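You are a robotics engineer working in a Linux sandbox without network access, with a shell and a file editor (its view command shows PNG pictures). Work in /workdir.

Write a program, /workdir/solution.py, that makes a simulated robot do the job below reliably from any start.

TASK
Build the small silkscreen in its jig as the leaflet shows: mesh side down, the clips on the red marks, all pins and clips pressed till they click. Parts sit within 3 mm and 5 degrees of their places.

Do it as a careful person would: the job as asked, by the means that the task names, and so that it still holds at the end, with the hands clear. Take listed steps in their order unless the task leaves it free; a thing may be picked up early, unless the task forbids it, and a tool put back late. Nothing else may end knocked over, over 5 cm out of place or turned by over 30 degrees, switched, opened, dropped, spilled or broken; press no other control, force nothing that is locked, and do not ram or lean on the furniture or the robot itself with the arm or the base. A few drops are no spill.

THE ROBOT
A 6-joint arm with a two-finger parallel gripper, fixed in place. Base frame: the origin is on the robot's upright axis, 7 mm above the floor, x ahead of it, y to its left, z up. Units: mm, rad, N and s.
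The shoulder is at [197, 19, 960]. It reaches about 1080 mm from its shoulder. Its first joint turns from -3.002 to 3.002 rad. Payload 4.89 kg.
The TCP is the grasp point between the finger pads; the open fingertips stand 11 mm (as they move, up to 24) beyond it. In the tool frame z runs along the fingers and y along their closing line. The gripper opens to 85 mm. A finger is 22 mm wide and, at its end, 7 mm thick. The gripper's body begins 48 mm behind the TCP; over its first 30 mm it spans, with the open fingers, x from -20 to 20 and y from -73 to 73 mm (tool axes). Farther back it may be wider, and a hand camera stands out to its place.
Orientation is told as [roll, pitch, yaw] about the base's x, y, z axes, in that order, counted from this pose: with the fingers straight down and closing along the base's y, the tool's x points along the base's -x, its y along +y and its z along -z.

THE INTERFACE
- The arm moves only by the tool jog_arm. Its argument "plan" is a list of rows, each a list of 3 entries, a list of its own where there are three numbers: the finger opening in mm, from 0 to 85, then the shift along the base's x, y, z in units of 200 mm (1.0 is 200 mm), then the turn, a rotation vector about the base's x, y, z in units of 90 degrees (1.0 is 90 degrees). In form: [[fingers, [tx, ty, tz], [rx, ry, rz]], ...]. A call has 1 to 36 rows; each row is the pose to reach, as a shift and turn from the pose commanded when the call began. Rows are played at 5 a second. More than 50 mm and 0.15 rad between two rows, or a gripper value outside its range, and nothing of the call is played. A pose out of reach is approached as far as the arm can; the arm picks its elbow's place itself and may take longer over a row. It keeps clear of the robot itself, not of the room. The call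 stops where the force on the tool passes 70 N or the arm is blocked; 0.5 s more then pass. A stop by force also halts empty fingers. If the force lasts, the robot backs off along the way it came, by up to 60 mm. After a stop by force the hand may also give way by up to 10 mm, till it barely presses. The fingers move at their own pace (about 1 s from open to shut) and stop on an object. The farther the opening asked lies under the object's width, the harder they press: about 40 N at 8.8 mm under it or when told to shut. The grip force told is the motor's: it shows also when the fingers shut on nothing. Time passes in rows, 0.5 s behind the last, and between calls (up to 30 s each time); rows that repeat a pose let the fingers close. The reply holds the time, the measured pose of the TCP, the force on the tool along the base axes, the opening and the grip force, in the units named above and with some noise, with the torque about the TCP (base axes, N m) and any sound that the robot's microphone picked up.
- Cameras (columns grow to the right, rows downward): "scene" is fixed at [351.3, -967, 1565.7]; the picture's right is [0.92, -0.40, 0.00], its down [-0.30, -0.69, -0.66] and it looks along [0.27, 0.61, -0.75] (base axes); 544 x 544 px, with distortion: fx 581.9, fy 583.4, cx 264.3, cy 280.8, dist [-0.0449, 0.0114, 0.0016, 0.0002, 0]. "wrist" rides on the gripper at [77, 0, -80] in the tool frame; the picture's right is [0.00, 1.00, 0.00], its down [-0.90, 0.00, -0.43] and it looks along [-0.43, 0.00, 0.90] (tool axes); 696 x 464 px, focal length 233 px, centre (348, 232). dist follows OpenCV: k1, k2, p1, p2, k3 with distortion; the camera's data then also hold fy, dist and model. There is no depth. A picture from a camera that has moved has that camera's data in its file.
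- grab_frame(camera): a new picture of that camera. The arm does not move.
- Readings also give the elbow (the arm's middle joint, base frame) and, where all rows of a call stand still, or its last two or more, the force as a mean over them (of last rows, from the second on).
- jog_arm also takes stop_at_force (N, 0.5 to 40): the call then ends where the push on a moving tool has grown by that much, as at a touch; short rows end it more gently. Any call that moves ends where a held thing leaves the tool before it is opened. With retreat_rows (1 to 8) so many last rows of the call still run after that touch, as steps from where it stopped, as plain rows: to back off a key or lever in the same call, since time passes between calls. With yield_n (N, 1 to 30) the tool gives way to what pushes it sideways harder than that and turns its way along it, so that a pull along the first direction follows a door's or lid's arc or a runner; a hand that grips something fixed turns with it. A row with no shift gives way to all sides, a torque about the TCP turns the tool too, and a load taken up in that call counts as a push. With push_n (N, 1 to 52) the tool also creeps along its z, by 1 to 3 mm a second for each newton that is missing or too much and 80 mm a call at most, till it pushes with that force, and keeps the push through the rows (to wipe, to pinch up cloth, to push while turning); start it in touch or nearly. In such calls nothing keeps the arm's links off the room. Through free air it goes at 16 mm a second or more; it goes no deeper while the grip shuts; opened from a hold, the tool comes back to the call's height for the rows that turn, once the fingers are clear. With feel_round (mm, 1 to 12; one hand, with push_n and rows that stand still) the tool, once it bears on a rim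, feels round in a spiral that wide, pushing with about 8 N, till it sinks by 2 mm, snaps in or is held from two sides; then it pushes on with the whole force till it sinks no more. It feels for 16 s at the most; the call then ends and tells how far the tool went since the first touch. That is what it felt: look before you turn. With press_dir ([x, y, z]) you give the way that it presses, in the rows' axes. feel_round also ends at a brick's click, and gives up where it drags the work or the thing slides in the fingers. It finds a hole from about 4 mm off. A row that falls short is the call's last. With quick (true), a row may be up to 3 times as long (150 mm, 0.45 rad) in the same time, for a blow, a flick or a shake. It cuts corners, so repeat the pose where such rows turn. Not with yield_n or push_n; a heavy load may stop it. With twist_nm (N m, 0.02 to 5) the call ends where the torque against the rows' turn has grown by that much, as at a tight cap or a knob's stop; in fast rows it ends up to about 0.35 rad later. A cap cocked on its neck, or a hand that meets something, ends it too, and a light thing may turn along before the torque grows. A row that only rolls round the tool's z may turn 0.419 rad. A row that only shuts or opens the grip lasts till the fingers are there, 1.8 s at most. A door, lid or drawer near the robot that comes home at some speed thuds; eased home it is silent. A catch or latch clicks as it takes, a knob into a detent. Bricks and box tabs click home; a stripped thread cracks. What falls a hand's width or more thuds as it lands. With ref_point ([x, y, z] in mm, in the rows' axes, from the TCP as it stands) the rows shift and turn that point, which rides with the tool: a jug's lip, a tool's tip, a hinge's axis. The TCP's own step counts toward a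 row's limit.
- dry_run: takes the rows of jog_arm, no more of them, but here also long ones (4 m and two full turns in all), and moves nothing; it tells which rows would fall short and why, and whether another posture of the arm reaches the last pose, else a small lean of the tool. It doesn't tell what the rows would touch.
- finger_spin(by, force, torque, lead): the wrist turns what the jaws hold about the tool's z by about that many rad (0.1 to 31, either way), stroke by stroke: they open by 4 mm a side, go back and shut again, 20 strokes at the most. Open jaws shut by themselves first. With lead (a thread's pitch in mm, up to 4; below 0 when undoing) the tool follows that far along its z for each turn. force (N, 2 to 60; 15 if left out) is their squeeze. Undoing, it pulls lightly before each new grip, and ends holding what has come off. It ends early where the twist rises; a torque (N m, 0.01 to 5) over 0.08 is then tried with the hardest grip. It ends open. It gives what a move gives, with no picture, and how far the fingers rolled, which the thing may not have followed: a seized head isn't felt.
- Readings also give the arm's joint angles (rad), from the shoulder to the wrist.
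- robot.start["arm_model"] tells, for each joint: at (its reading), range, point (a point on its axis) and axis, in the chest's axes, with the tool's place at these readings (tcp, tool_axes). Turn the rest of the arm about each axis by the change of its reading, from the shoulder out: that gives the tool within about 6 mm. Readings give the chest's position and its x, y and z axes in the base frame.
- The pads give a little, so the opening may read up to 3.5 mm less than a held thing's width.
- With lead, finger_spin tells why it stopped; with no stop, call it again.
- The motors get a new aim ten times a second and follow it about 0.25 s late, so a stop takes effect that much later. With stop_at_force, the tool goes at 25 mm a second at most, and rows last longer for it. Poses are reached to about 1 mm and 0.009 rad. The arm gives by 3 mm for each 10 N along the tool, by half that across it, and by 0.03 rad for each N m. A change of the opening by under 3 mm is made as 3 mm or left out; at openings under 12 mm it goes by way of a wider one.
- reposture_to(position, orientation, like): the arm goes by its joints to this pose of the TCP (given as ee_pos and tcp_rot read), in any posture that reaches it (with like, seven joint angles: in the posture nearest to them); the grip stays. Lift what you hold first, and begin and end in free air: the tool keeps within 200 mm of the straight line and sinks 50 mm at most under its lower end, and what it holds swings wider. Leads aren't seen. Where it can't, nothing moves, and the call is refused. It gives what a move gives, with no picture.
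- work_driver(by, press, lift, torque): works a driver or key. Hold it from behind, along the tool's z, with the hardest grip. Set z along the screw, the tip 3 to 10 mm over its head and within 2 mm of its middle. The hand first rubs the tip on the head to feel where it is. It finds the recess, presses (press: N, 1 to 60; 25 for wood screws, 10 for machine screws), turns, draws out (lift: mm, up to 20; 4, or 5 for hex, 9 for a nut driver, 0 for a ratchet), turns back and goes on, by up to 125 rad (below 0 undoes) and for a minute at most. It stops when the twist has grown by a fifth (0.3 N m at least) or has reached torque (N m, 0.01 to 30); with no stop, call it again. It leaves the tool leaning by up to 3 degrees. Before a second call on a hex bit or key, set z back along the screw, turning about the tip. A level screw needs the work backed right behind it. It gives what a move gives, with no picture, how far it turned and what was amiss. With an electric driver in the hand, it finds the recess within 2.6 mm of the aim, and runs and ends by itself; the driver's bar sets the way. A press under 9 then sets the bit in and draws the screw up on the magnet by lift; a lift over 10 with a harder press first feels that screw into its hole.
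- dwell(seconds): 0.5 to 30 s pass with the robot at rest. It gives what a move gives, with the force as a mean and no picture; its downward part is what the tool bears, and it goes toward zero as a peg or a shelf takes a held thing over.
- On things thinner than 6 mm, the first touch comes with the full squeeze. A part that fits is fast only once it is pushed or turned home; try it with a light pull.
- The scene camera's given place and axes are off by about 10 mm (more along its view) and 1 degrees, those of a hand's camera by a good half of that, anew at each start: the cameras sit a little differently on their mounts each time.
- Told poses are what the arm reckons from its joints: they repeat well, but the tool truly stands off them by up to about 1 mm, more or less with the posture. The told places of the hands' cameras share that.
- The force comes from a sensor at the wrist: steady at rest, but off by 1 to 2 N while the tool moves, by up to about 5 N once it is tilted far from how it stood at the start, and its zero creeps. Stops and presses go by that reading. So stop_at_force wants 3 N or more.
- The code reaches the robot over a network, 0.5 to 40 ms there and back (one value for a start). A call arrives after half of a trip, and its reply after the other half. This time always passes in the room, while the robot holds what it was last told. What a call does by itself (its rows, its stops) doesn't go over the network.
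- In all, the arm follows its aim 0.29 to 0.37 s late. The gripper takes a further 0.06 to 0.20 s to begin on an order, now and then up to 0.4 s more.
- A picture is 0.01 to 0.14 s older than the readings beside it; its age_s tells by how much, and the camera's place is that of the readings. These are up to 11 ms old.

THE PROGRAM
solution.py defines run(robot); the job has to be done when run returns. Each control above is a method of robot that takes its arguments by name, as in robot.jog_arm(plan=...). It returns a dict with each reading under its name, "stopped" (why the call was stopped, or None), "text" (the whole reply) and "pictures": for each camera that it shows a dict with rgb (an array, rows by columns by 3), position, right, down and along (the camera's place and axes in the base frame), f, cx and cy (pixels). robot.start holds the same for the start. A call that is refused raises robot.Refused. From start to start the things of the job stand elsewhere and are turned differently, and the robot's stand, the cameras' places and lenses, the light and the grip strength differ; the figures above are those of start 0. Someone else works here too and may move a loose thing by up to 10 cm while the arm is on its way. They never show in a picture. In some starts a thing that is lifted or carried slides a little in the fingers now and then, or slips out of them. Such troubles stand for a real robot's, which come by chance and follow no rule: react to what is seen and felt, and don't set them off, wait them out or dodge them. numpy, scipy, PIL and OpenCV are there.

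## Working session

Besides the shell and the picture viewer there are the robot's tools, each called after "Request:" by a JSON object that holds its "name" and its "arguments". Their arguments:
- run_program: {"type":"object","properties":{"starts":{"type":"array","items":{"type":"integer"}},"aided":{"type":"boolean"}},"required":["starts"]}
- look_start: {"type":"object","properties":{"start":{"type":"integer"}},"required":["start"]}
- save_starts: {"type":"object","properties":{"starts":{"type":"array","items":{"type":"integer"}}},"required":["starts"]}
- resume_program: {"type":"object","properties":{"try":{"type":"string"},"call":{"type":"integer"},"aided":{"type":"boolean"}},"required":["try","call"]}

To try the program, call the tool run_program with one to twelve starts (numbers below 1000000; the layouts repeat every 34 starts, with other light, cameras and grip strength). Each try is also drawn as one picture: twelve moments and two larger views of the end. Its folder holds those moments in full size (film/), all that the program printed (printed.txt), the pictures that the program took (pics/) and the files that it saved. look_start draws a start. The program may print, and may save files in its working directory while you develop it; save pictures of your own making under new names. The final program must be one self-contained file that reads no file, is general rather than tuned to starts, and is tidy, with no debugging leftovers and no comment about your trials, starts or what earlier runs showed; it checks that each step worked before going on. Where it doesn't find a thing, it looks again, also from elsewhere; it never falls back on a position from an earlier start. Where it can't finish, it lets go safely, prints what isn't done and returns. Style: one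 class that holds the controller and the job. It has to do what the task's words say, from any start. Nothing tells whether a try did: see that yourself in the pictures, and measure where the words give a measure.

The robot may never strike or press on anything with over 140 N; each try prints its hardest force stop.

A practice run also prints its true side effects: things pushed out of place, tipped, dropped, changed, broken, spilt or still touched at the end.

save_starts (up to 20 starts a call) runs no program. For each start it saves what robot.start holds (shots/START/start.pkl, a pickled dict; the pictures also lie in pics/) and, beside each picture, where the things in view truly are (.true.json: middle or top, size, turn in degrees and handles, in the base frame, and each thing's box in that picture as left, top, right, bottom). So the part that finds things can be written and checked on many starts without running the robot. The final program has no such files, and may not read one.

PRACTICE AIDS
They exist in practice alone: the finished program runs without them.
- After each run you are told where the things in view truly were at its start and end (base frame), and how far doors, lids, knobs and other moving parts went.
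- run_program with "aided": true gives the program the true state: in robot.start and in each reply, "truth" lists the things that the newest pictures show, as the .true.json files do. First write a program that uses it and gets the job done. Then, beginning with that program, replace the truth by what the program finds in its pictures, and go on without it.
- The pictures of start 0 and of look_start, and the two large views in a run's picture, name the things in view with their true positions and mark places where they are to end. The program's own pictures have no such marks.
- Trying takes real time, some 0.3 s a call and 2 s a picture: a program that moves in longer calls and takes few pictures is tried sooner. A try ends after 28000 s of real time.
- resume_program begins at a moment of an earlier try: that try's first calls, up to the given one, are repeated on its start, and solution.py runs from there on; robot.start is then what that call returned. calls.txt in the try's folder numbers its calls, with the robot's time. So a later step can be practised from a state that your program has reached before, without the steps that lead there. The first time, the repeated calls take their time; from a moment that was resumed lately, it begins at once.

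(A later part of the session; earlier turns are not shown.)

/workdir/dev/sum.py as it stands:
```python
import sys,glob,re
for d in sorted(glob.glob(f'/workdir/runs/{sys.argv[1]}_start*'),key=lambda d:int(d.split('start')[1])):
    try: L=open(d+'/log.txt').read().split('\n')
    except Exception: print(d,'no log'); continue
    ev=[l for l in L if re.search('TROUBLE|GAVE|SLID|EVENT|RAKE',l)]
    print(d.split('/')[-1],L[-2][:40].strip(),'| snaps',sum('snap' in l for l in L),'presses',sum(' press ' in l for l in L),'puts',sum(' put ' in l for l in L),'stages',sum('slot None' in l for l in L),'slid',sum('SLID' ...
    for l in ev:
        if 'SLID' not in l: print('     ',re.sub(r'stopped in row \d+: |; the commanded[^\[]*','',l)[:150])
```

Request:
{"name": "run_program", "arguments": {"starts": [208,333,226,288,318,204,313,223,306,245,321,289], "aided": true}}

```text
start 208: the program ran to its end; ended at 823 s after 431 calls; force stops 0; side effects: none; picture: runs/049_start208/film.png
truly, at the start (base frame, mm): long frame bar middle [617.0, -370.0, 741.0], turned 7.0 degrees; short frame bar middle [413.0, -337.0, 741.0], turned -82.0 degrees; long frame bar middle [628.0, -310.0, 741.0], turned 5.0 degrees; short frame bar middle [463.0, -300.0, 741.0], turned -76.0 degrees; yellow mesh panel middle [690.0, -747.0, 742.0], turned 3.0 degrees; corner pin middle [489.0, -648.0, 738.0], turned -156.0 degrees; corner pin middle [637.0, -221.0, 739.0], turned 101.0 degrees; corner pin middle [544.0, -595.0, 743.0], turned 157.0 degrees; corner pin middle [390.0, -491.0, 738.0], turned -146.0 degrees; red frame clip middle [440.0, -676.0, 739.0], turned 79.0 degrees; red frame clip middle [549.0, -750.0, 739.0], turned 143.0 degrees; red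 frame clip middle [500.0, -695.0, 739.0], turned 145.0 degrees; red frame clip middle [562.0, -858.0, 739.0], turned -86.0 degrees
truly, at the end (base frame, mm): long frame bar middle [707.0, -511.0, 751.0], turned -85.0 degrees; short frame bar middle [630.0, -423.0, 750.0], turned 5.0 degrees; long frame bar middle [569.0, -523.0, 751.0], turned -85.0 degrees; short frame bar middle [646.0, -611.0, 750.0], turned 5.0 degrees; yellow mesh panel middle [638.0, -516.0, 751.0], turned -85.0 degrees; corner pin middle [561.0, -429.0, 757.0], turned 139.0 degrees; corner pin middle [577.0, -616.0, 757.0], turned -119.0 degrees; corner pin middle [714.0, -604.0, 757.0], turned -157.0 degrees; corner pin middle [699.0, -417.0, 757.0], turned 48.0 degrees; red frame clip middle [707.0, -551.0, 756.0], turned 94.0 degrees; red frame clip middle [570.0, -482.0, 756.0], turned 95.0 degrees; red frame clip middle [576.0, -562.0, 756.0], turned 95.0 degrees; red frame clip middle [700.0, -471.0, 756.0], turned -85.0 degrees; silkscreen leaflet middle [894.0, -442.0, 864.0], turned -91.0 degrees; worn rubber middle [682.0, -905.0, 736.0], turned 5.0 degrees
The silkscreen is built.

start 333: the program ran to its end; ended at 801 s after 465 calls; force stops 0; side effects: none; picture: runs/049_start333/film.png
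truly, at the start (base frame, mm): long frame bar middle [697.0, -241.0, 751.0], turned -1.0 degrees; short frame bar middle [468.0, -195.0, 751.0], turned -84.0 degrees; long frame bar middle [685.0, -198.0, 751.0], turned 3.0 degrees; short frame bar middle [552.0, -104.0, 751.0], turned 130.0 degrees; yellow mesh panel middle [714.0, -660.0, 751.0], turned 0.0 degrees; corner pin middle [530.0, -619.0, 747.0], turned 142.0 degrees; corner pin middle [707.0, -288.0, 752.0], turned 81.0 degrees; corner pin middle [801.0, -593.0, 749.0], turned -84.0 degrees; corner pin middle [476.0, -665.0, 747.0], turned -154.0 degrees; red frame clip middle [488.0, -562.0, 748.0], turned 28.0 degrees; red frame clip middle [474.0, -455.0, 748.0], turned 175.0 degrees; red frame clip middle [554.0, -708.0, 748.0], turned -175.0 degrees; red frame clip middle [451.0, -321.0, 748.0], turned 80.0 degrees
truly, at the end (base frame, mm): long frame bar middle [757.0, -412.0, 760.0], turned -87.0 degrees; short frame bar middle [692.0, -509.0, 760.0], turned 3.0 degrees; long frame bar middle [619.0, -418.0, 760.0], turned -87.0 degrees; short frame bar middle [684.0, -321.0, 760.0], turned -178.0 degrees; yellow mesh panel middle [688.0, -415.0, 760.0], turned -88.0 degrees; corner pin middle [615.0, -324.0, 766.0], turned 124.0 degrees; corner pin middle [761.0, -506.0, 766.0], turned -157.0 degrees; corner pin middle [753.0, -318.0, 766.0], turned -6.0 degrees; corner pin middle [623.0, -512.0, 766.0], turned -133.0 degrees; red frame clip middle [621.0, -378.0, 765.0], turned 92.0 degrees; red frame clip middle [752.0, -373.0, 765.0], turned 92.0 degrees; red frame clip middle [624.0, -457.0, 765.0], turned -87.0 degrees; red frame clip middle [755.0, -453.0, 765.0], turned 93.0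 degrees; silkscreen leaflet middle [968.0, -398.0, 873.0], turned -96.0 degrees; worn rubber middle [716.0, -805.0, 745.0], turned 3.0 degrees
The silkscreen is built.

start 226: the program ran to its end; ended at 694 s after 399 calls; force stops 0; side effects: none; picture: runs/049_start226/film.png
truly, at the start (base frame, mm): long frame bar middle [741.0, -471.0, 744.0], turned -53.0 degrees; short frame bar middle [586.0, -227.0, 744.0], turned -128.0 degrees; long frame bar middle [771.0, -266.0, 744.0], turned -145.0 degrees; short frame bar middle [630.0, -278.0, 744.0], turned -150.0 degrees; yellow mesh panel middle [454.0, -666.0, 744.0], turned -44.0 degrees; corner pin middle [498.0, -303.0, 741.0], turned 75.0 degrees; corner pin middle [354.0, -470.0, 742.0], turned 123.0 degrees; corner pin middle [305.0, -696.0, 741.0], turned -78.0 degrees; corner pin middle [570.0, -395.0, 742.0], turned 94.0 degrees; red frame clip middle [366.0, -555.0, 742.0], turned -134.0 degrees; red frame clip middle [432.0, -400.0, 742.0], turned -138.0 degrees; red frame clip middle [263.0, -625.0, 742.0], turned 51.0 degrees; red frame clip middle [411.0, -807.0, 742.0], turned 45.0 degrees
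truly, at the end (base frame, mm): long frame bar middle [641.0, -588.0, 753.0], turned -133.0 degrees; short frame bar middle [656.0, -472.0, 753.0], turned -43.0 degrees; long frame bar middle [540.0, -493.0, 753.0], turned 46.0 degrees; short frame bar middle [526.0, -609.0, 753.0], turned 137.0 degrees; yellow mesh panel middle [590.0, -541.0, 753.0], turned 46.0 degrees; corner pin middle [576.0, -656.0, 760.0], turned -125.0 degrees; corner pin middle [705.0, -519.0, 760.0], turned 96.0 degrees; corner pin middle [605.0, -425.0, 760.0], turned 92.0 degrees; corner pin middle [476.0, -561.0, 760.0], turned -115.0 degrees; red frame clip middle [515.0, -524.0, 759.0], turned 46.0 degrees; red frame clip middle [570.0, -466.0, 759.0], turned 47.0 degrees; red frame clip middle [665.0, -557.0, 759.0], turned 46.0 degrees; red frame clip middle [610.0, -615.0, 759.0], turned 46.0 degrees; silkscreen leaflet middle [697.0, -805.0, 867.0], turned -146.0 degrees; worn rubber middle [329.0, -831.0, 739.0], turned -44.0 degrees
The silkscreen is built.

start 288: the program ran to its end; ended at 741 s after 404 calls; force stops 0; side effects: none; picture: runs/049_start288/film.png
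truly, at the start (base frame, mm): long frame bar middle [601.0, -362.0, 753.0], turned -7.0 degrees; short frame bar middle [473.0, -237.0, 753.0], turned 94.0 degrees; long frame bar middle [610.0, -298.0, 753.0], turned 0.0 degrees; short frame bar middle [591.0, -245.0, 753.0], turned -175.0 degrees; yellow mesh panel middle [549.0, -761.0, 754.0], turned 11.0 degrees; corner pin middle [394.0, -559.0, 750.0], turned -59.0 degrees; corner pin middle [535.0, -190.0, 751.0], turned 138.0 degrees; corner pin middle [393.0, -292.0, 750.0], turned 83.0 degrees; corner pin middle [573.0, -650.0, 750.0], turned -66.0 degrees; red frame clip middle [387.0, -710.0, 751.0], turned -2.0 degrees; red frame clip middle [598.0, -659.0, 751.0], turned -77.0 degrees; red frame clip middle [695.0, -661.0, 751.0], turned -94.0 degrees; red frame clip middle [377.0, -775.0, 751.0], turned -178.0 degrees
truly, at the end (base frame, mm): long frame bar middle [661.0, -512.0, 763.0], turned -90.0 degrees; short frame bar middle [592.0, -606.0, 762.0], turned -180.0 degrees; long frame bar middle [524.0, -512.0, 763.0], turned -90.0 degrees; short frame bar middle [593.0, -418.0, 762.0], turned 180.0 degrees; yellow mesh panel middle [593.0, -511.0, 763.0], turned 90.0 degrees; corner pin middle [661.0, -606.0, 769.0], turned 150.0 degrees; corner pin middle [523.0, -606.0, 769.0], turned -128.0 degrees; corner pin middle [662.0, -418.0, 769.0], turned 48.0 degrees; corner pin middle [524.0, -418.0, 769.0], turned -19.0 degrees; red frame clip middle [658.0, -551.0, 768.0], turned -90.0 degrees; red frame clip middle [527.0, -551.0, 768.0], turned -90.0 degrees; red frame clip middle [659.0, -471.0, 768.0], turned -90.0 degrees; red frame clip middle [527.0, -471.0, 768.0], turned -90.0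 degrees; silkscreen leaflet middle [853.0, -454.0, 876.0], turned -93.0 degrees; worn rubber middle [602.0, -903.0, 748.0], turned 0.0 degrees
The silkscreen is built.

start 318: the program ran to its end; ended at 695 s after 392 calls; force stops 0; side effects: none; picture: runs/049_start318/film.png
truly, at the start (base frame, mm): long frame bar middle [439.0, 547.0, 742.0], turned 97.0 degrees; short frame bar middle [287.0, 335.0, 742.0], turned 168.0 degrees; long frame bar middle [330.0, 533.0, 742.0], turned -57.0 degrees; short frame bar middle [377.0, 404.0, 742.0], turned 0.0 degrees; yellow mesh panel middle [827.0, 605.0, 742.0], turned 30.0 degrees; corner pin middle [680.0, 432.0, 739.0], turned 123.0 degrees; corner pin middle [494.0, 429.0, 740.0], turned 67.0 degrees; corner pin middle [594.0, 334.0, 739.0], turned 59.0 degrees; corner pin middle [503.0, 331.0, 739.0], turned -47.0 degrees; red frame clip middle [789.0, 422.0, 740.0], turned 46.0 degrees; red frame clip middle [860.0, 337.0, 740.0], turned -11.0 degrees; red frame clip middle [773.0, 355.0, 740.0], turned -119.0 degrees; red frame clip middle [868.0, 462.0, 740.0], turned 46.0 degrees
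truly, at the end (base frame, mm): long frame bar middle [599.0, 618.0, 751.0], turned -1.0 degrees; short frame bar middle [504.0, 550.0, 751.0], turned 89.0 degrees; long frame bar middle [597.0, 480.0, 751.0], turned 179.0 degrees; short frame bar middle [692.0, 549.0, 751.0], turned 89.0 degrees; yellow mesh panel middle [598.0, 549.0, 751.0], turned -1.0 degrees; corner pin middle [691.0, 479.0, 758.0], turned -47.0 degrees; corner pin middle [505.0, 619.0, 758.0], turned 139.0 degrees; corner pin middle [503.0, 481.0, 758.0], turned -138.0 degrees; corner pin middle [693.0, 617.0, 758.0], turned -122.0 degrees; red frame clip middle [557.0, 484.0, 757.0], turned -1.0 degrees; red frame clip middle [559.0, 615.0, 757.0], turned 0.0 degrees; red frame clip middle [637.0, 483.0, 757.0], turned 179.0 degrees; red frame clip middle [639.0, 614.0, 757.0], turned -1.0 degrees; silkscreen leaflet middle [605.0, 829.0, 865.0], turned 3.0 degrees; framed glass middle [144.0, 648.0, 738.0], turned 90.0 degrees
The silkscreen is built.

start 204: the program ran to its end; ended at 689 s after 401 calls; force stops 0; side effects: none; picture: runs/049_start204/film.png
truly, at the start (base frame, mm): long frame bar middle [687.0, -241.0, 743.0], turned -1.0 degrees; short frame bar middle [470.0, -180.0, 743.0], turned -83.0 degrees; long frame bar middle [541.0, -200.0, 743.0], turned 96.0 degrees; short frame bar middle [724.0, -95.0, 743.0], turned -162.0 degrees; yellow mesh panel middle [739.0, -644.0, 743.0], turned -86.0 degrees; corner pin middle [493.0, -485.0, 740.0], turned 90.0 degrees; corner pin middle [490.0, -292.0, 741.0], turned 164.0 degrees; corner pin middle [634.0, -189.0, 740.0], turned -22.0 degrees; corner pin middle [558.0, -518.0, 740.0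], turned 99.0 degrees; red frame clip middle [509.0, -599.0, 741.0], turned -42.0 degrees; red frame clip middle [578.0, -451.0, 741.0], turned -140.0 degrees; red frame clip middle [541.0, -676.0, 741.0], turned 50.0 degrees; red frame clip middle [621.0, -587.0, 741.0], turned -82.0 degrees; green pilot lens middle [606.0, 163.0, 759.0], turned -85.0 degrees; brass thumb nut middle [537.0, 126.0, 741.0], turned -85.0 degrees; red fuse carrier middle [603.0, 203.0, 754.0], turned -85.0 degrees
truly, at the end (base frame, mm): long frame bar middle [626.0, -401.0, 752.0], turned -85.0 degrees; short frame bar middle [686.0, -301.0, 752.0], turned 5.0 degrees; long frame bar middle [763.0, -390.0, 752.0], turned 95.0 degrees; short frame bar middle [702.0, -489.0, 752.0], turned -175.0 degrees; yellow mesh panel middle [694.0, -395.0, 752.0], turned 95.0 degrees; corner pin middle [618.0, -307.0, 759.0], turned 148.0 degrees; corner pin middle [771.0, -483.0, 759.0], turned -172.0 degrees; corner pin middle [755.0, -296.0, 759.0], turned 50.0 degrees; corner pin middle [633.0, -494.0, 759.0], turned -127.0 degrees; red frame clip middle [756.0, -350.0, 758.0], turned -85.0 degrees; red frame clip middle [626.0, -361.0, 758.0], turned 94.0 degrees; red frame clip middle [632.0, -440.0, 758.0], turned 95.0 degrees; red frame clip middle [763.0, -430.0, 758.0], turned -85.0 degrees; silkscreen leaflet middle [927.0, -388.0, 866.0], turned -84.0 degrees
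The silkscreen is built.

start 313: the program ran to its end; ended at 796 s after 445 calls; force stops 1, the hardest at 70 N; side effects: none; picture: runs/049_start313/film.png
truly, at the start (base frame, mm): long frame bar middle [613.0, 206.0, 744.0], turned 176.0 degrees; short frame bar middle [545.0, 350.0, 744.0], turned -69.0 degrees; long frame bar middle [768.0, 269.0, 744.0], turned 7.0 degrees; short frame bar middle [826.0, 342.0, 744.0], turned 172.0 degrees; yellow mesh panel middle [760.0, -148.0, 744.0], turned 3.0 degrees; corner pin middle [642.0, 174.0, 749.0], turned 164.0 degrees; corner pin middle [617.0, 56.0, 742.0], turned -114.0 degrees; corner pin middle [857.0, -37.0, 742.0], turned -4.0 degrees; corner pin middle [550.0, 143.0, 741.0], turned -133.0 degrees; red frame clip middle [635.0, -235.0, 742.0], turned -75.0 degrees; red frame clip middle [550.0, -113.0, 742.0], turned 20.0 degrees; red frame clip middle [529.0, 56.0, 742.0], turned 33.0 degrees; red frame clip middle [786.0, -273.0, 742.0], turned -3.0 degrees; new rubber middle [567.0, -394.0, 739.0], turned -92.0 degrees; worn rubber middle [745.0, -341.0, 739.0], turned -2.0 degrees
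truly, at the end (base frame, mm): long frame bar middle [678.0, 52.0, 753.0], turned 88.0 degrees; short frame bar middle [750.0, 145.0, 753.0], turned -2.0 degrees; long frame bar middle [816.0, 49.0, 753.0], turned -92.0 degrees; short frame bar middle [744.0, -44.0, 753.0], turned 178.0 degrees; yellow mesh panel middle [747.0, 50.0, 753.0], turned 88.0 degrees; corner pin middle [819.0, 143.0, 760.0], turned -1.0 degrees; corner pin middle [675.0, -42.0, 760.0], turned -146.0 degrees; corner pin middle [813.0, -45.0, 760.0], turned -144.0 degrees; corner pin middle [681.0, 146.0, 760.0], turned 114.0 degrees; red frame clip middle [680.0, 12.0, 759.0], turned 88.0 degrees; red frame clip middle [682.0, 92.0, 759.0], turned 88.0 degrees; red frame clip middle [811.0, 8.0, 759.0], turned 88.0 degrees; red frame clip middle [813.0, 88.0, 759.0], turned 89.0 degrees; silkscreen leaflet middle [1031.0, -19.0, 867.0], turned -88.0 degrees
The silkscreen is built.

start 223: the program ran to its end; ended at 819 s after 469 calls; force stops 1, the hardest at 70 N; side effects: none; picture: runs/049_start223/film.png
truly, at the start (base frame, mm): long frame bar middle [623.0, -475.0, 741.0], turned -5.0 degrees; short frame bar middle [424.0, -402.0, 741.0], turned -86.0 degrees; long frame bar middle [628.0, -410.0, 741.0], turned -1.0 degrees; short frame bar middle [472.0, -413.0, 741.0], turned -93.0 degrees; yellow mesh panel middle [593.0, -862.0, 741.0], turned -71.0 degrees; corner pin middle [473.0, -850.0, 738.0], turned 20.0 degrees; corner pin middle [395.0, -861.0, 739.0], turned -122.0 degrees; corner pin middle [636.0, -322.0, 738.0], turned 90.0 degrees; corner pin middle [400.0, -580.0, 738.0], turned 32.0 degrees; red frame clip middle [479.0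, -769.0, 738.0], turned -180.0 degrees; red frame clip middle [489.0, -700.0, 738.0], turned 13.0 degrees; red frame clip middle [409.0, -922.0, 738.0], turned 65.0 degrees; red frame clip middle [398.0, -771.0, 738.0], turned -174.0 degrees
truly, at the end (base frame, mm): long frame bar middle [547.0, -626.0, 750.0], turned -91.0 degrees; short frame bar middle [618.0, -533.0, 750.0], turned -1.0 degrees; long frame bar middle [685.0, -628.0, 750.0], turned -91.0 degrees; short frame bar middle [614.0, -721.0, 750.0], turned 179.0 degrees; yellow mesh panel middle [616.0, -627.0, 750.0], turned -91.0 degrees; corner pin middle [549.0, -532.0, 756.0], turned 106.0 degrees; corner pin middle [683.0, -722.0, 756.0], turned 154.0 degrees; corner pin middle [545.0, -720.0, 756.0], turned -151.0 degrees; corner pin middle [687.0, -534.0, 756.0], turned 44.0 degrees; red frame clip middle [683.0, -588.0, 756.0], turned -91.0 degrees; red frame clip middle [550.0, -665.0, 756.0], turned -91.0 degrees; red frame clip middle [552.0, -585.0, 756.0], turned 89.0 degrees; red frame clip middle [681.0, -668.0, 756.0], turned -91.0 degrees; silkscreen leaflet middle [882.0, -661.0, 863.0], turned -103.0 degrees; worn rubber middle [618.0, -1018.0, 735.0], turned -1.0 degrees
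The silkscreen is built.

start 306: the program ran to its end; ended at 696 s after 398 calls; force stops 0; side effects: none; picture: runs/049_start306/film.png
truly, at the start (base frame, mm): long frame bar middle [687.0, -241.0, 743.0], turned -1.0 degrees; short frame bar middle [470.0, -180.0, 743.0], turned -83.0 degrees; long frame bar middle [541.0, -200.0, 743.0], turned 96.0 degrees; short frame bar middle [724.0, -95.0, 743.0], turned -162.0 degrees; yellow mesh panel middle [739.0, -644.0, 743.0], turned -86.0 degrees; corner pin middle [493.0, -485.0, 740.0], turned 90.0 degrees; corner pin middle [490.0, -292.0, 741.0], turned 164.0 degrees; corner pin middle [634.0, -189.0, 740.0], turned -22.0 degrees; corner pin middle [558.0, -518.0, 740.0], turned 99.0 degrees; red frame clip middle [509.0, -599.0, 741.0], turned -42.0 degrees; red frame clip middle [578.0, -451.0, 741.0], turned -140.0 degrees; red frame clip middle [541.0, -676.0, 741.0], turned 50.0 degrees; red frame clip middle [621.0, -587.0, 741.0], turned -82.0 degrees; green pilot lens middle [606.0, 163.0, 759.0], turned -85.0 degrees; brass thumb nut middle [537.0, 126.0, 741.0], turned -85.0 degrees; red fuse carrier middle [603.0, 203.0, 754.0], turned -85.0 degrees
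truly, at the end (base frame, mm): long frame bar middle [763.0, -389.0, 752.0], turned -85.0 degrees; short frame bar middle [687.0, -301.0, 752.0], turned 4.0 degrees; long frame bar middle [625.0, -400.0, 752.0], turned 95.0 degrees; short frame bar middle [702.0, -488.0, 752.0], turned -175.0 degrees; yellow mesh panel middle [694.0, -395.0, 752.0], turned 95.0 degrees; corner pin middle [618.0, -307.0, 759.0], turned 150.0 degrees; corner pin middle [633.0, -494.0, 759.0], turned -108.0 degrees; corner pin middle [755.0, -295.0, 759.0], turned 65.0 degrees; corner pin middle [770.0, -483.0, 759.0], turned -175.0 degrees; red frame clip middle [625.0, -360.0, 758.0], turned -85.0 degrees; red frame clip middle [756.0, -349.0, 758.0], turned 95.0 degrees; red frame clip middle [632.0, -440.0, 758.0], turned 95.0 degrees; red frame clip middle [763.0, -429.0, 758.0], turned -85.0 degrees; silkscreen leaflet middle [927.0, -388.0, 866.0], turned -84.0 degrees
The silkscreen is built.

start 245: the program ran to its end; ended at 771 s after 444 calls; force stops 0; side effects: none; picture: runs/049_start245/film.png
truly, at the start (base frame, mm): long frame bar middle [613.0, 206.0, 744.0], turned 176.0 degrees; short frame bar middle [545.0, 350.0, 744.0], turned -69.0 degrees; long frame bar middle [768.0, 269.0, 744.0], turned 7.0 degrees; short frame bar middle [826.0, 342.0, 744.0], turned 172.0 degrees; yellow mesh panel middle [760.0, -148.0, 744.0], turned 3.0 degrees; corner pin middle [642.0, 174.0, 749.0], turned 164.0 degrees; corner pin middle [617.0, 56.0, 742.0], turned -114.0 degrees; corner pin middle [857.0, -38.0, 742.0], turned -4.0 degrees; corner pin middle [550.0, 143.0, 741.0], turned -133.0 degrees; red frame clip middle [634.0,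 -235.0, 742.0], turned -75.0 degrees; red frame clip middle [550.0, -113.0, 742.0], turned 20.0 degrees; red frame clip middle [529.0, 56.0, 742.0], turned 33.0 degrees; red frame clip middle [786.0, -273.0, 742.0], turned -3.0 degrees; brass thumb nut middle [648.0, 585.0, 742.0], turned -92.0 degrees; brass thumb nut middle [649.0, 641.0, 742.0], turned -92.0 degrees
truly, at the end (base frame, mm): long frame bar middle [678.0, 52.0, 753.0], turned 88.0 degrees; short frame bar middle [744.0, -44.0, 753.0], turned -2.0 degrees; long frame bar middle [816.0, 48.0, 753.0], turned -92.0 degrees; short frame bar middle [750.0, 144.0, 753.0], turned 178.0 degrees; yellow mesh panel middle [747.0, 50.0, 753.0], turned 88.0 degrees; corner pin middle [813.0, -46.0, 760.0], turned 103.0 degrees; corner pin middle [675.0, -42.0, 760.0], turned -145.0 degrees; corner pin middle [819.0, 142.0, 760.0], turned 172.0 degrees; corner pin middle [682.0, 146.0, 760.0], turned 148.0 degrees; red frame clip middle [812.0, 8.0, 759.0], turned -92.0 degrees; red frame clip middle [683.0, 92.0, 759.0], turned 88.0 degrees; red frame clip middle [814.0, 88.0, 759.0], turned 88.0 degrees; red frame clip middle [681.0, 12.0, 759.0], turned -92.0 degrees; silkscreen leaflet middle [1031.0, -20.0, 867.0], turned -88.0 degrees
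The silkscreen is built.

start 321: the program ran to its end; ended at 812 s after 453 calls; force stops 0; side effects: none; picture: runs/049_start321/film.png
truly, at the start (base frame, mm): long frame bar middle [624.0, -213.0, 756.0], turned 1.0 degrees; short frame bar middle [429.0, -267.0, 756.0], turned -82.0 degrees; long frame bar middle [650.0, -258.0, 756.0], turned 0.0 degrees; short frame bar middle [492.0, -278.0, 756.0], turned -90.0 degrees; yellow mesh panel middle [583.0, -715.0, 756.0], turned -3.0 degrees; corner pin middle [650.0, -308.0, 752.0], turned 87.0 degrees; corner pin middle [607.0, -361.0, 756.0], turned 107.0 degrees; corner pin middle [760.0, -508.0, 754.0], turned 160.0 degrees; corner pin middle [489.0, -446.0, 752.0], turned -103.0 degrees; red frame clip middle [397.0, -474.0, 753.0], turned -119.0 degrees; red frame clip middle [418.0, -709.0, 753.0], turned -59.0 degrees; red frame clip middle [446.0, -619.0, 753.0], turned 143.0 degrees; red frame clip middle [501.0, -500.0, 753.0], turned 91.0 degrees; green pilot lens middle [564.0, 73.0, 771.0], turned -88.0 degrees; brass thumb nut middle [493.0, 40.0, 753.0], turned -88.0 degrees; red fuse carrier middle [563.0, 113.0, 767.0], turned -88.0 degrees
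truly, at the end (base frame, mm): long frame bar middle [693.0, -486.0, 765.0], turned -88.0 degrees; short frame bar middle [621.0, -395.0, 765.0], turned 2.0 degrees; long frame bar middle [555.0, -491.0, 765.0], turned -88.0 degrees; short frame bar middle [627.0, -583.0, 765.0], turned -178.0 degrees; yellow mesh panel middle [624.0, -489.0, 765.0], turned -88.0 degrees; corner pin middle [696.0, -580.0, 771.0], turned 80.0 degrees; corner pin middle [558.0, -585.0, 771.0], turned -172.0 degrees; corner pin middle [690.0, -393.0, 771.0], turned -18.0 degrees; corner pin middle [552.0, -397.0, 771.0], turned 157.0 degrees; red frame clip middle [558.0, -451.0, 770.0], turned -88.0 degrees; red frame clip middle [689.0, -447.0, 770.0], turned 92.0 degrees; red frame clip middle [691.0, -527.0, 770.0], turned 92.0 degrees; red frame clip middle [560.0, -531.0, 770.0], turned -87.0 degrees; silkscreen leaflet middle [870.0, -520.0, 878.0], turned -85.0 degrees
The silkscreen is built.

start 289: the program ran to its end; ended at 724 s after 395 calls; force stops 0; side effects: none; picture: runs/049_start289/film.png
truly, at the start (base frame, mm): long frame bar middle [692.0, -367.0, 742.0], turned -4.0 degrees; short frame bar middle [461.0, -301.0, 742.0], turned -93.0 degrees; long frame bar middle [668.0, -316.0, 742.0], turned -1.0 degrees; short frame bar middle [723.0, -275.0, 742.0], turned 0.0 degrees; yellow mesh panel middle [715.0, -766.0, 742.0], turned -83.0 degrees; corner pin middle [724.0, -398.0, 739.0], turned -153.0 degrees; corner pin middle [517.0, -714.0, 740.0], turned -41.0 degrees; corner pin middle [525.0, -345.0, 739.0], turned 60.0 degrees; corner pin middle [546.0, -509.0, 739.0], turned 179.0 degrees; red frame clip middle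 [440.0, -505.0, 740.0], turned -111.0 degrees; red frame clip middle [582.0, -689.0, 740.0], turned -99.0 degrees; red frame clip middle [465.0, -781.0, 740.0], turned 124.0 degrees; red frame clip middle [531.0, -794.0, 740.0], turned -38.0 degrees
truly, at the end (base frame, mm): long frame bar middle [739.0, -542.0, 751.0], turned 88.0 degrees; short frame bar middle [673.0, -446.0, 751.0], turned -2.0 degrees; long frame bar middle [601.0, -538.0, 751.0], turned -92.0 degrees; short frame bar middle [667.0, -634.0, 751.0], turned -2.0 degrees; yellow mesh panel middle [670.0, -541.0, 751.0], turned -92.0 degrees; corner pin middle [736.0, -636.0, 758.0], turned -13.0 degrees; corner pin middle [741.0, -448.0, 758.0], turned 25.0 degrees; corner pin middle [604.0, -444.0, 758.0], turned 133.0 degrees; corner pin middle [598.0, -632.0, 758.0], turned -134.0 degrees; red frame clip middle [734.0, -583.0, 757.0], turned -92.0 degrees; red frame clip middle [603.0, -579.0, 757.0], turned -92.0 degrees; red frame clip middle [605.0, -499.0, 757.0], turned 88.0 degrees; red frame clip middle [736.0, -503.0, 757.0], turned 88.0 degrees; silkscreen leaflet middle [928.0, -555.0, 865.0], turned -98.0 degrees; worn rubber middle [667.0, -931.0, 737.0], turned -2.0 degrees
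The silkscreen is built.
```

```bash
cd /workdir && python dev/sum.py 049 2>&1 | tail -60; cat dev/final.sh; dev/final.sh; python dev/lint.py solution.py; awk 'length>120' solution.py; wc solution.py
```

```text
049_start204 689 DONE | snaps 7 presses 8 puts 14 stages 1 slid 0
049_start208 823 DONE | snaps 8 presses 8 puts 14 stages 1 slid 1
       409 TROUBLE a pin isn't where it was None [  83.85 -105.56   64.82]
049_start223 819 DONE | snaps 9 presses 8 puts 15 stages 2 slid 0
       310   EVENT the force on the tool passed its limit at 70 N (the readings are from af heard: snap [ 0.1 -0.3  1.2]
       381 TROUBLE stopped on the way the held thing left the tool[ 196.4  -198.55   76.72]
049_start226 694 DONE | snaps 8 presses 8 puts 14 stages 1 slid 0
049_start245 771 DONE | snaps 8 presses 8 puts 17 stages 4 slid 0
049_start288 741 DONE | snaps 8 presses 8 puts 14 stages 1 slid 0
049_start289 724 DONE | snaps 8 presses 8 puts 14 stages 1 slid 0
049_start306 696 DONE | snaps 8 presses 8 puts 14 stages 1 slid 0
049_start313 796 DONE | snaps 8 presses 8 puts 17 stages 4 slid 0
       298   EVENT the force on the tool passed its limit at 70 N (the readings are from af heard: snap [-0.1 -0.5  1.6]
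049_start318 695 DONE | snaps 8 presses 8 puts 14 stages 1 slid 1
049_start321 812 DONE | snaps 8 presses 8 puts 21 stages 4 slid 1
049_start333 801 DONE | snaps 8 presses 8 puts 16 stages 3 slid 0
       640 TROUBLE a clip was moved None [ 285.77 -148.01   56.12]
#!/bin/bash
cd /workdir; cat src/*.py | grep -v -E '^\s+log\(|# DEV$' > ${1:-solution.py}; python -c "import ast;ast.parse(open('${1:-solution.py}').read())" && wc -l ${1:-solution.py}
1626 solution.py
unused top {'run'}
unused fields {'straight'}
 1626 11383 86253 solution.py
```

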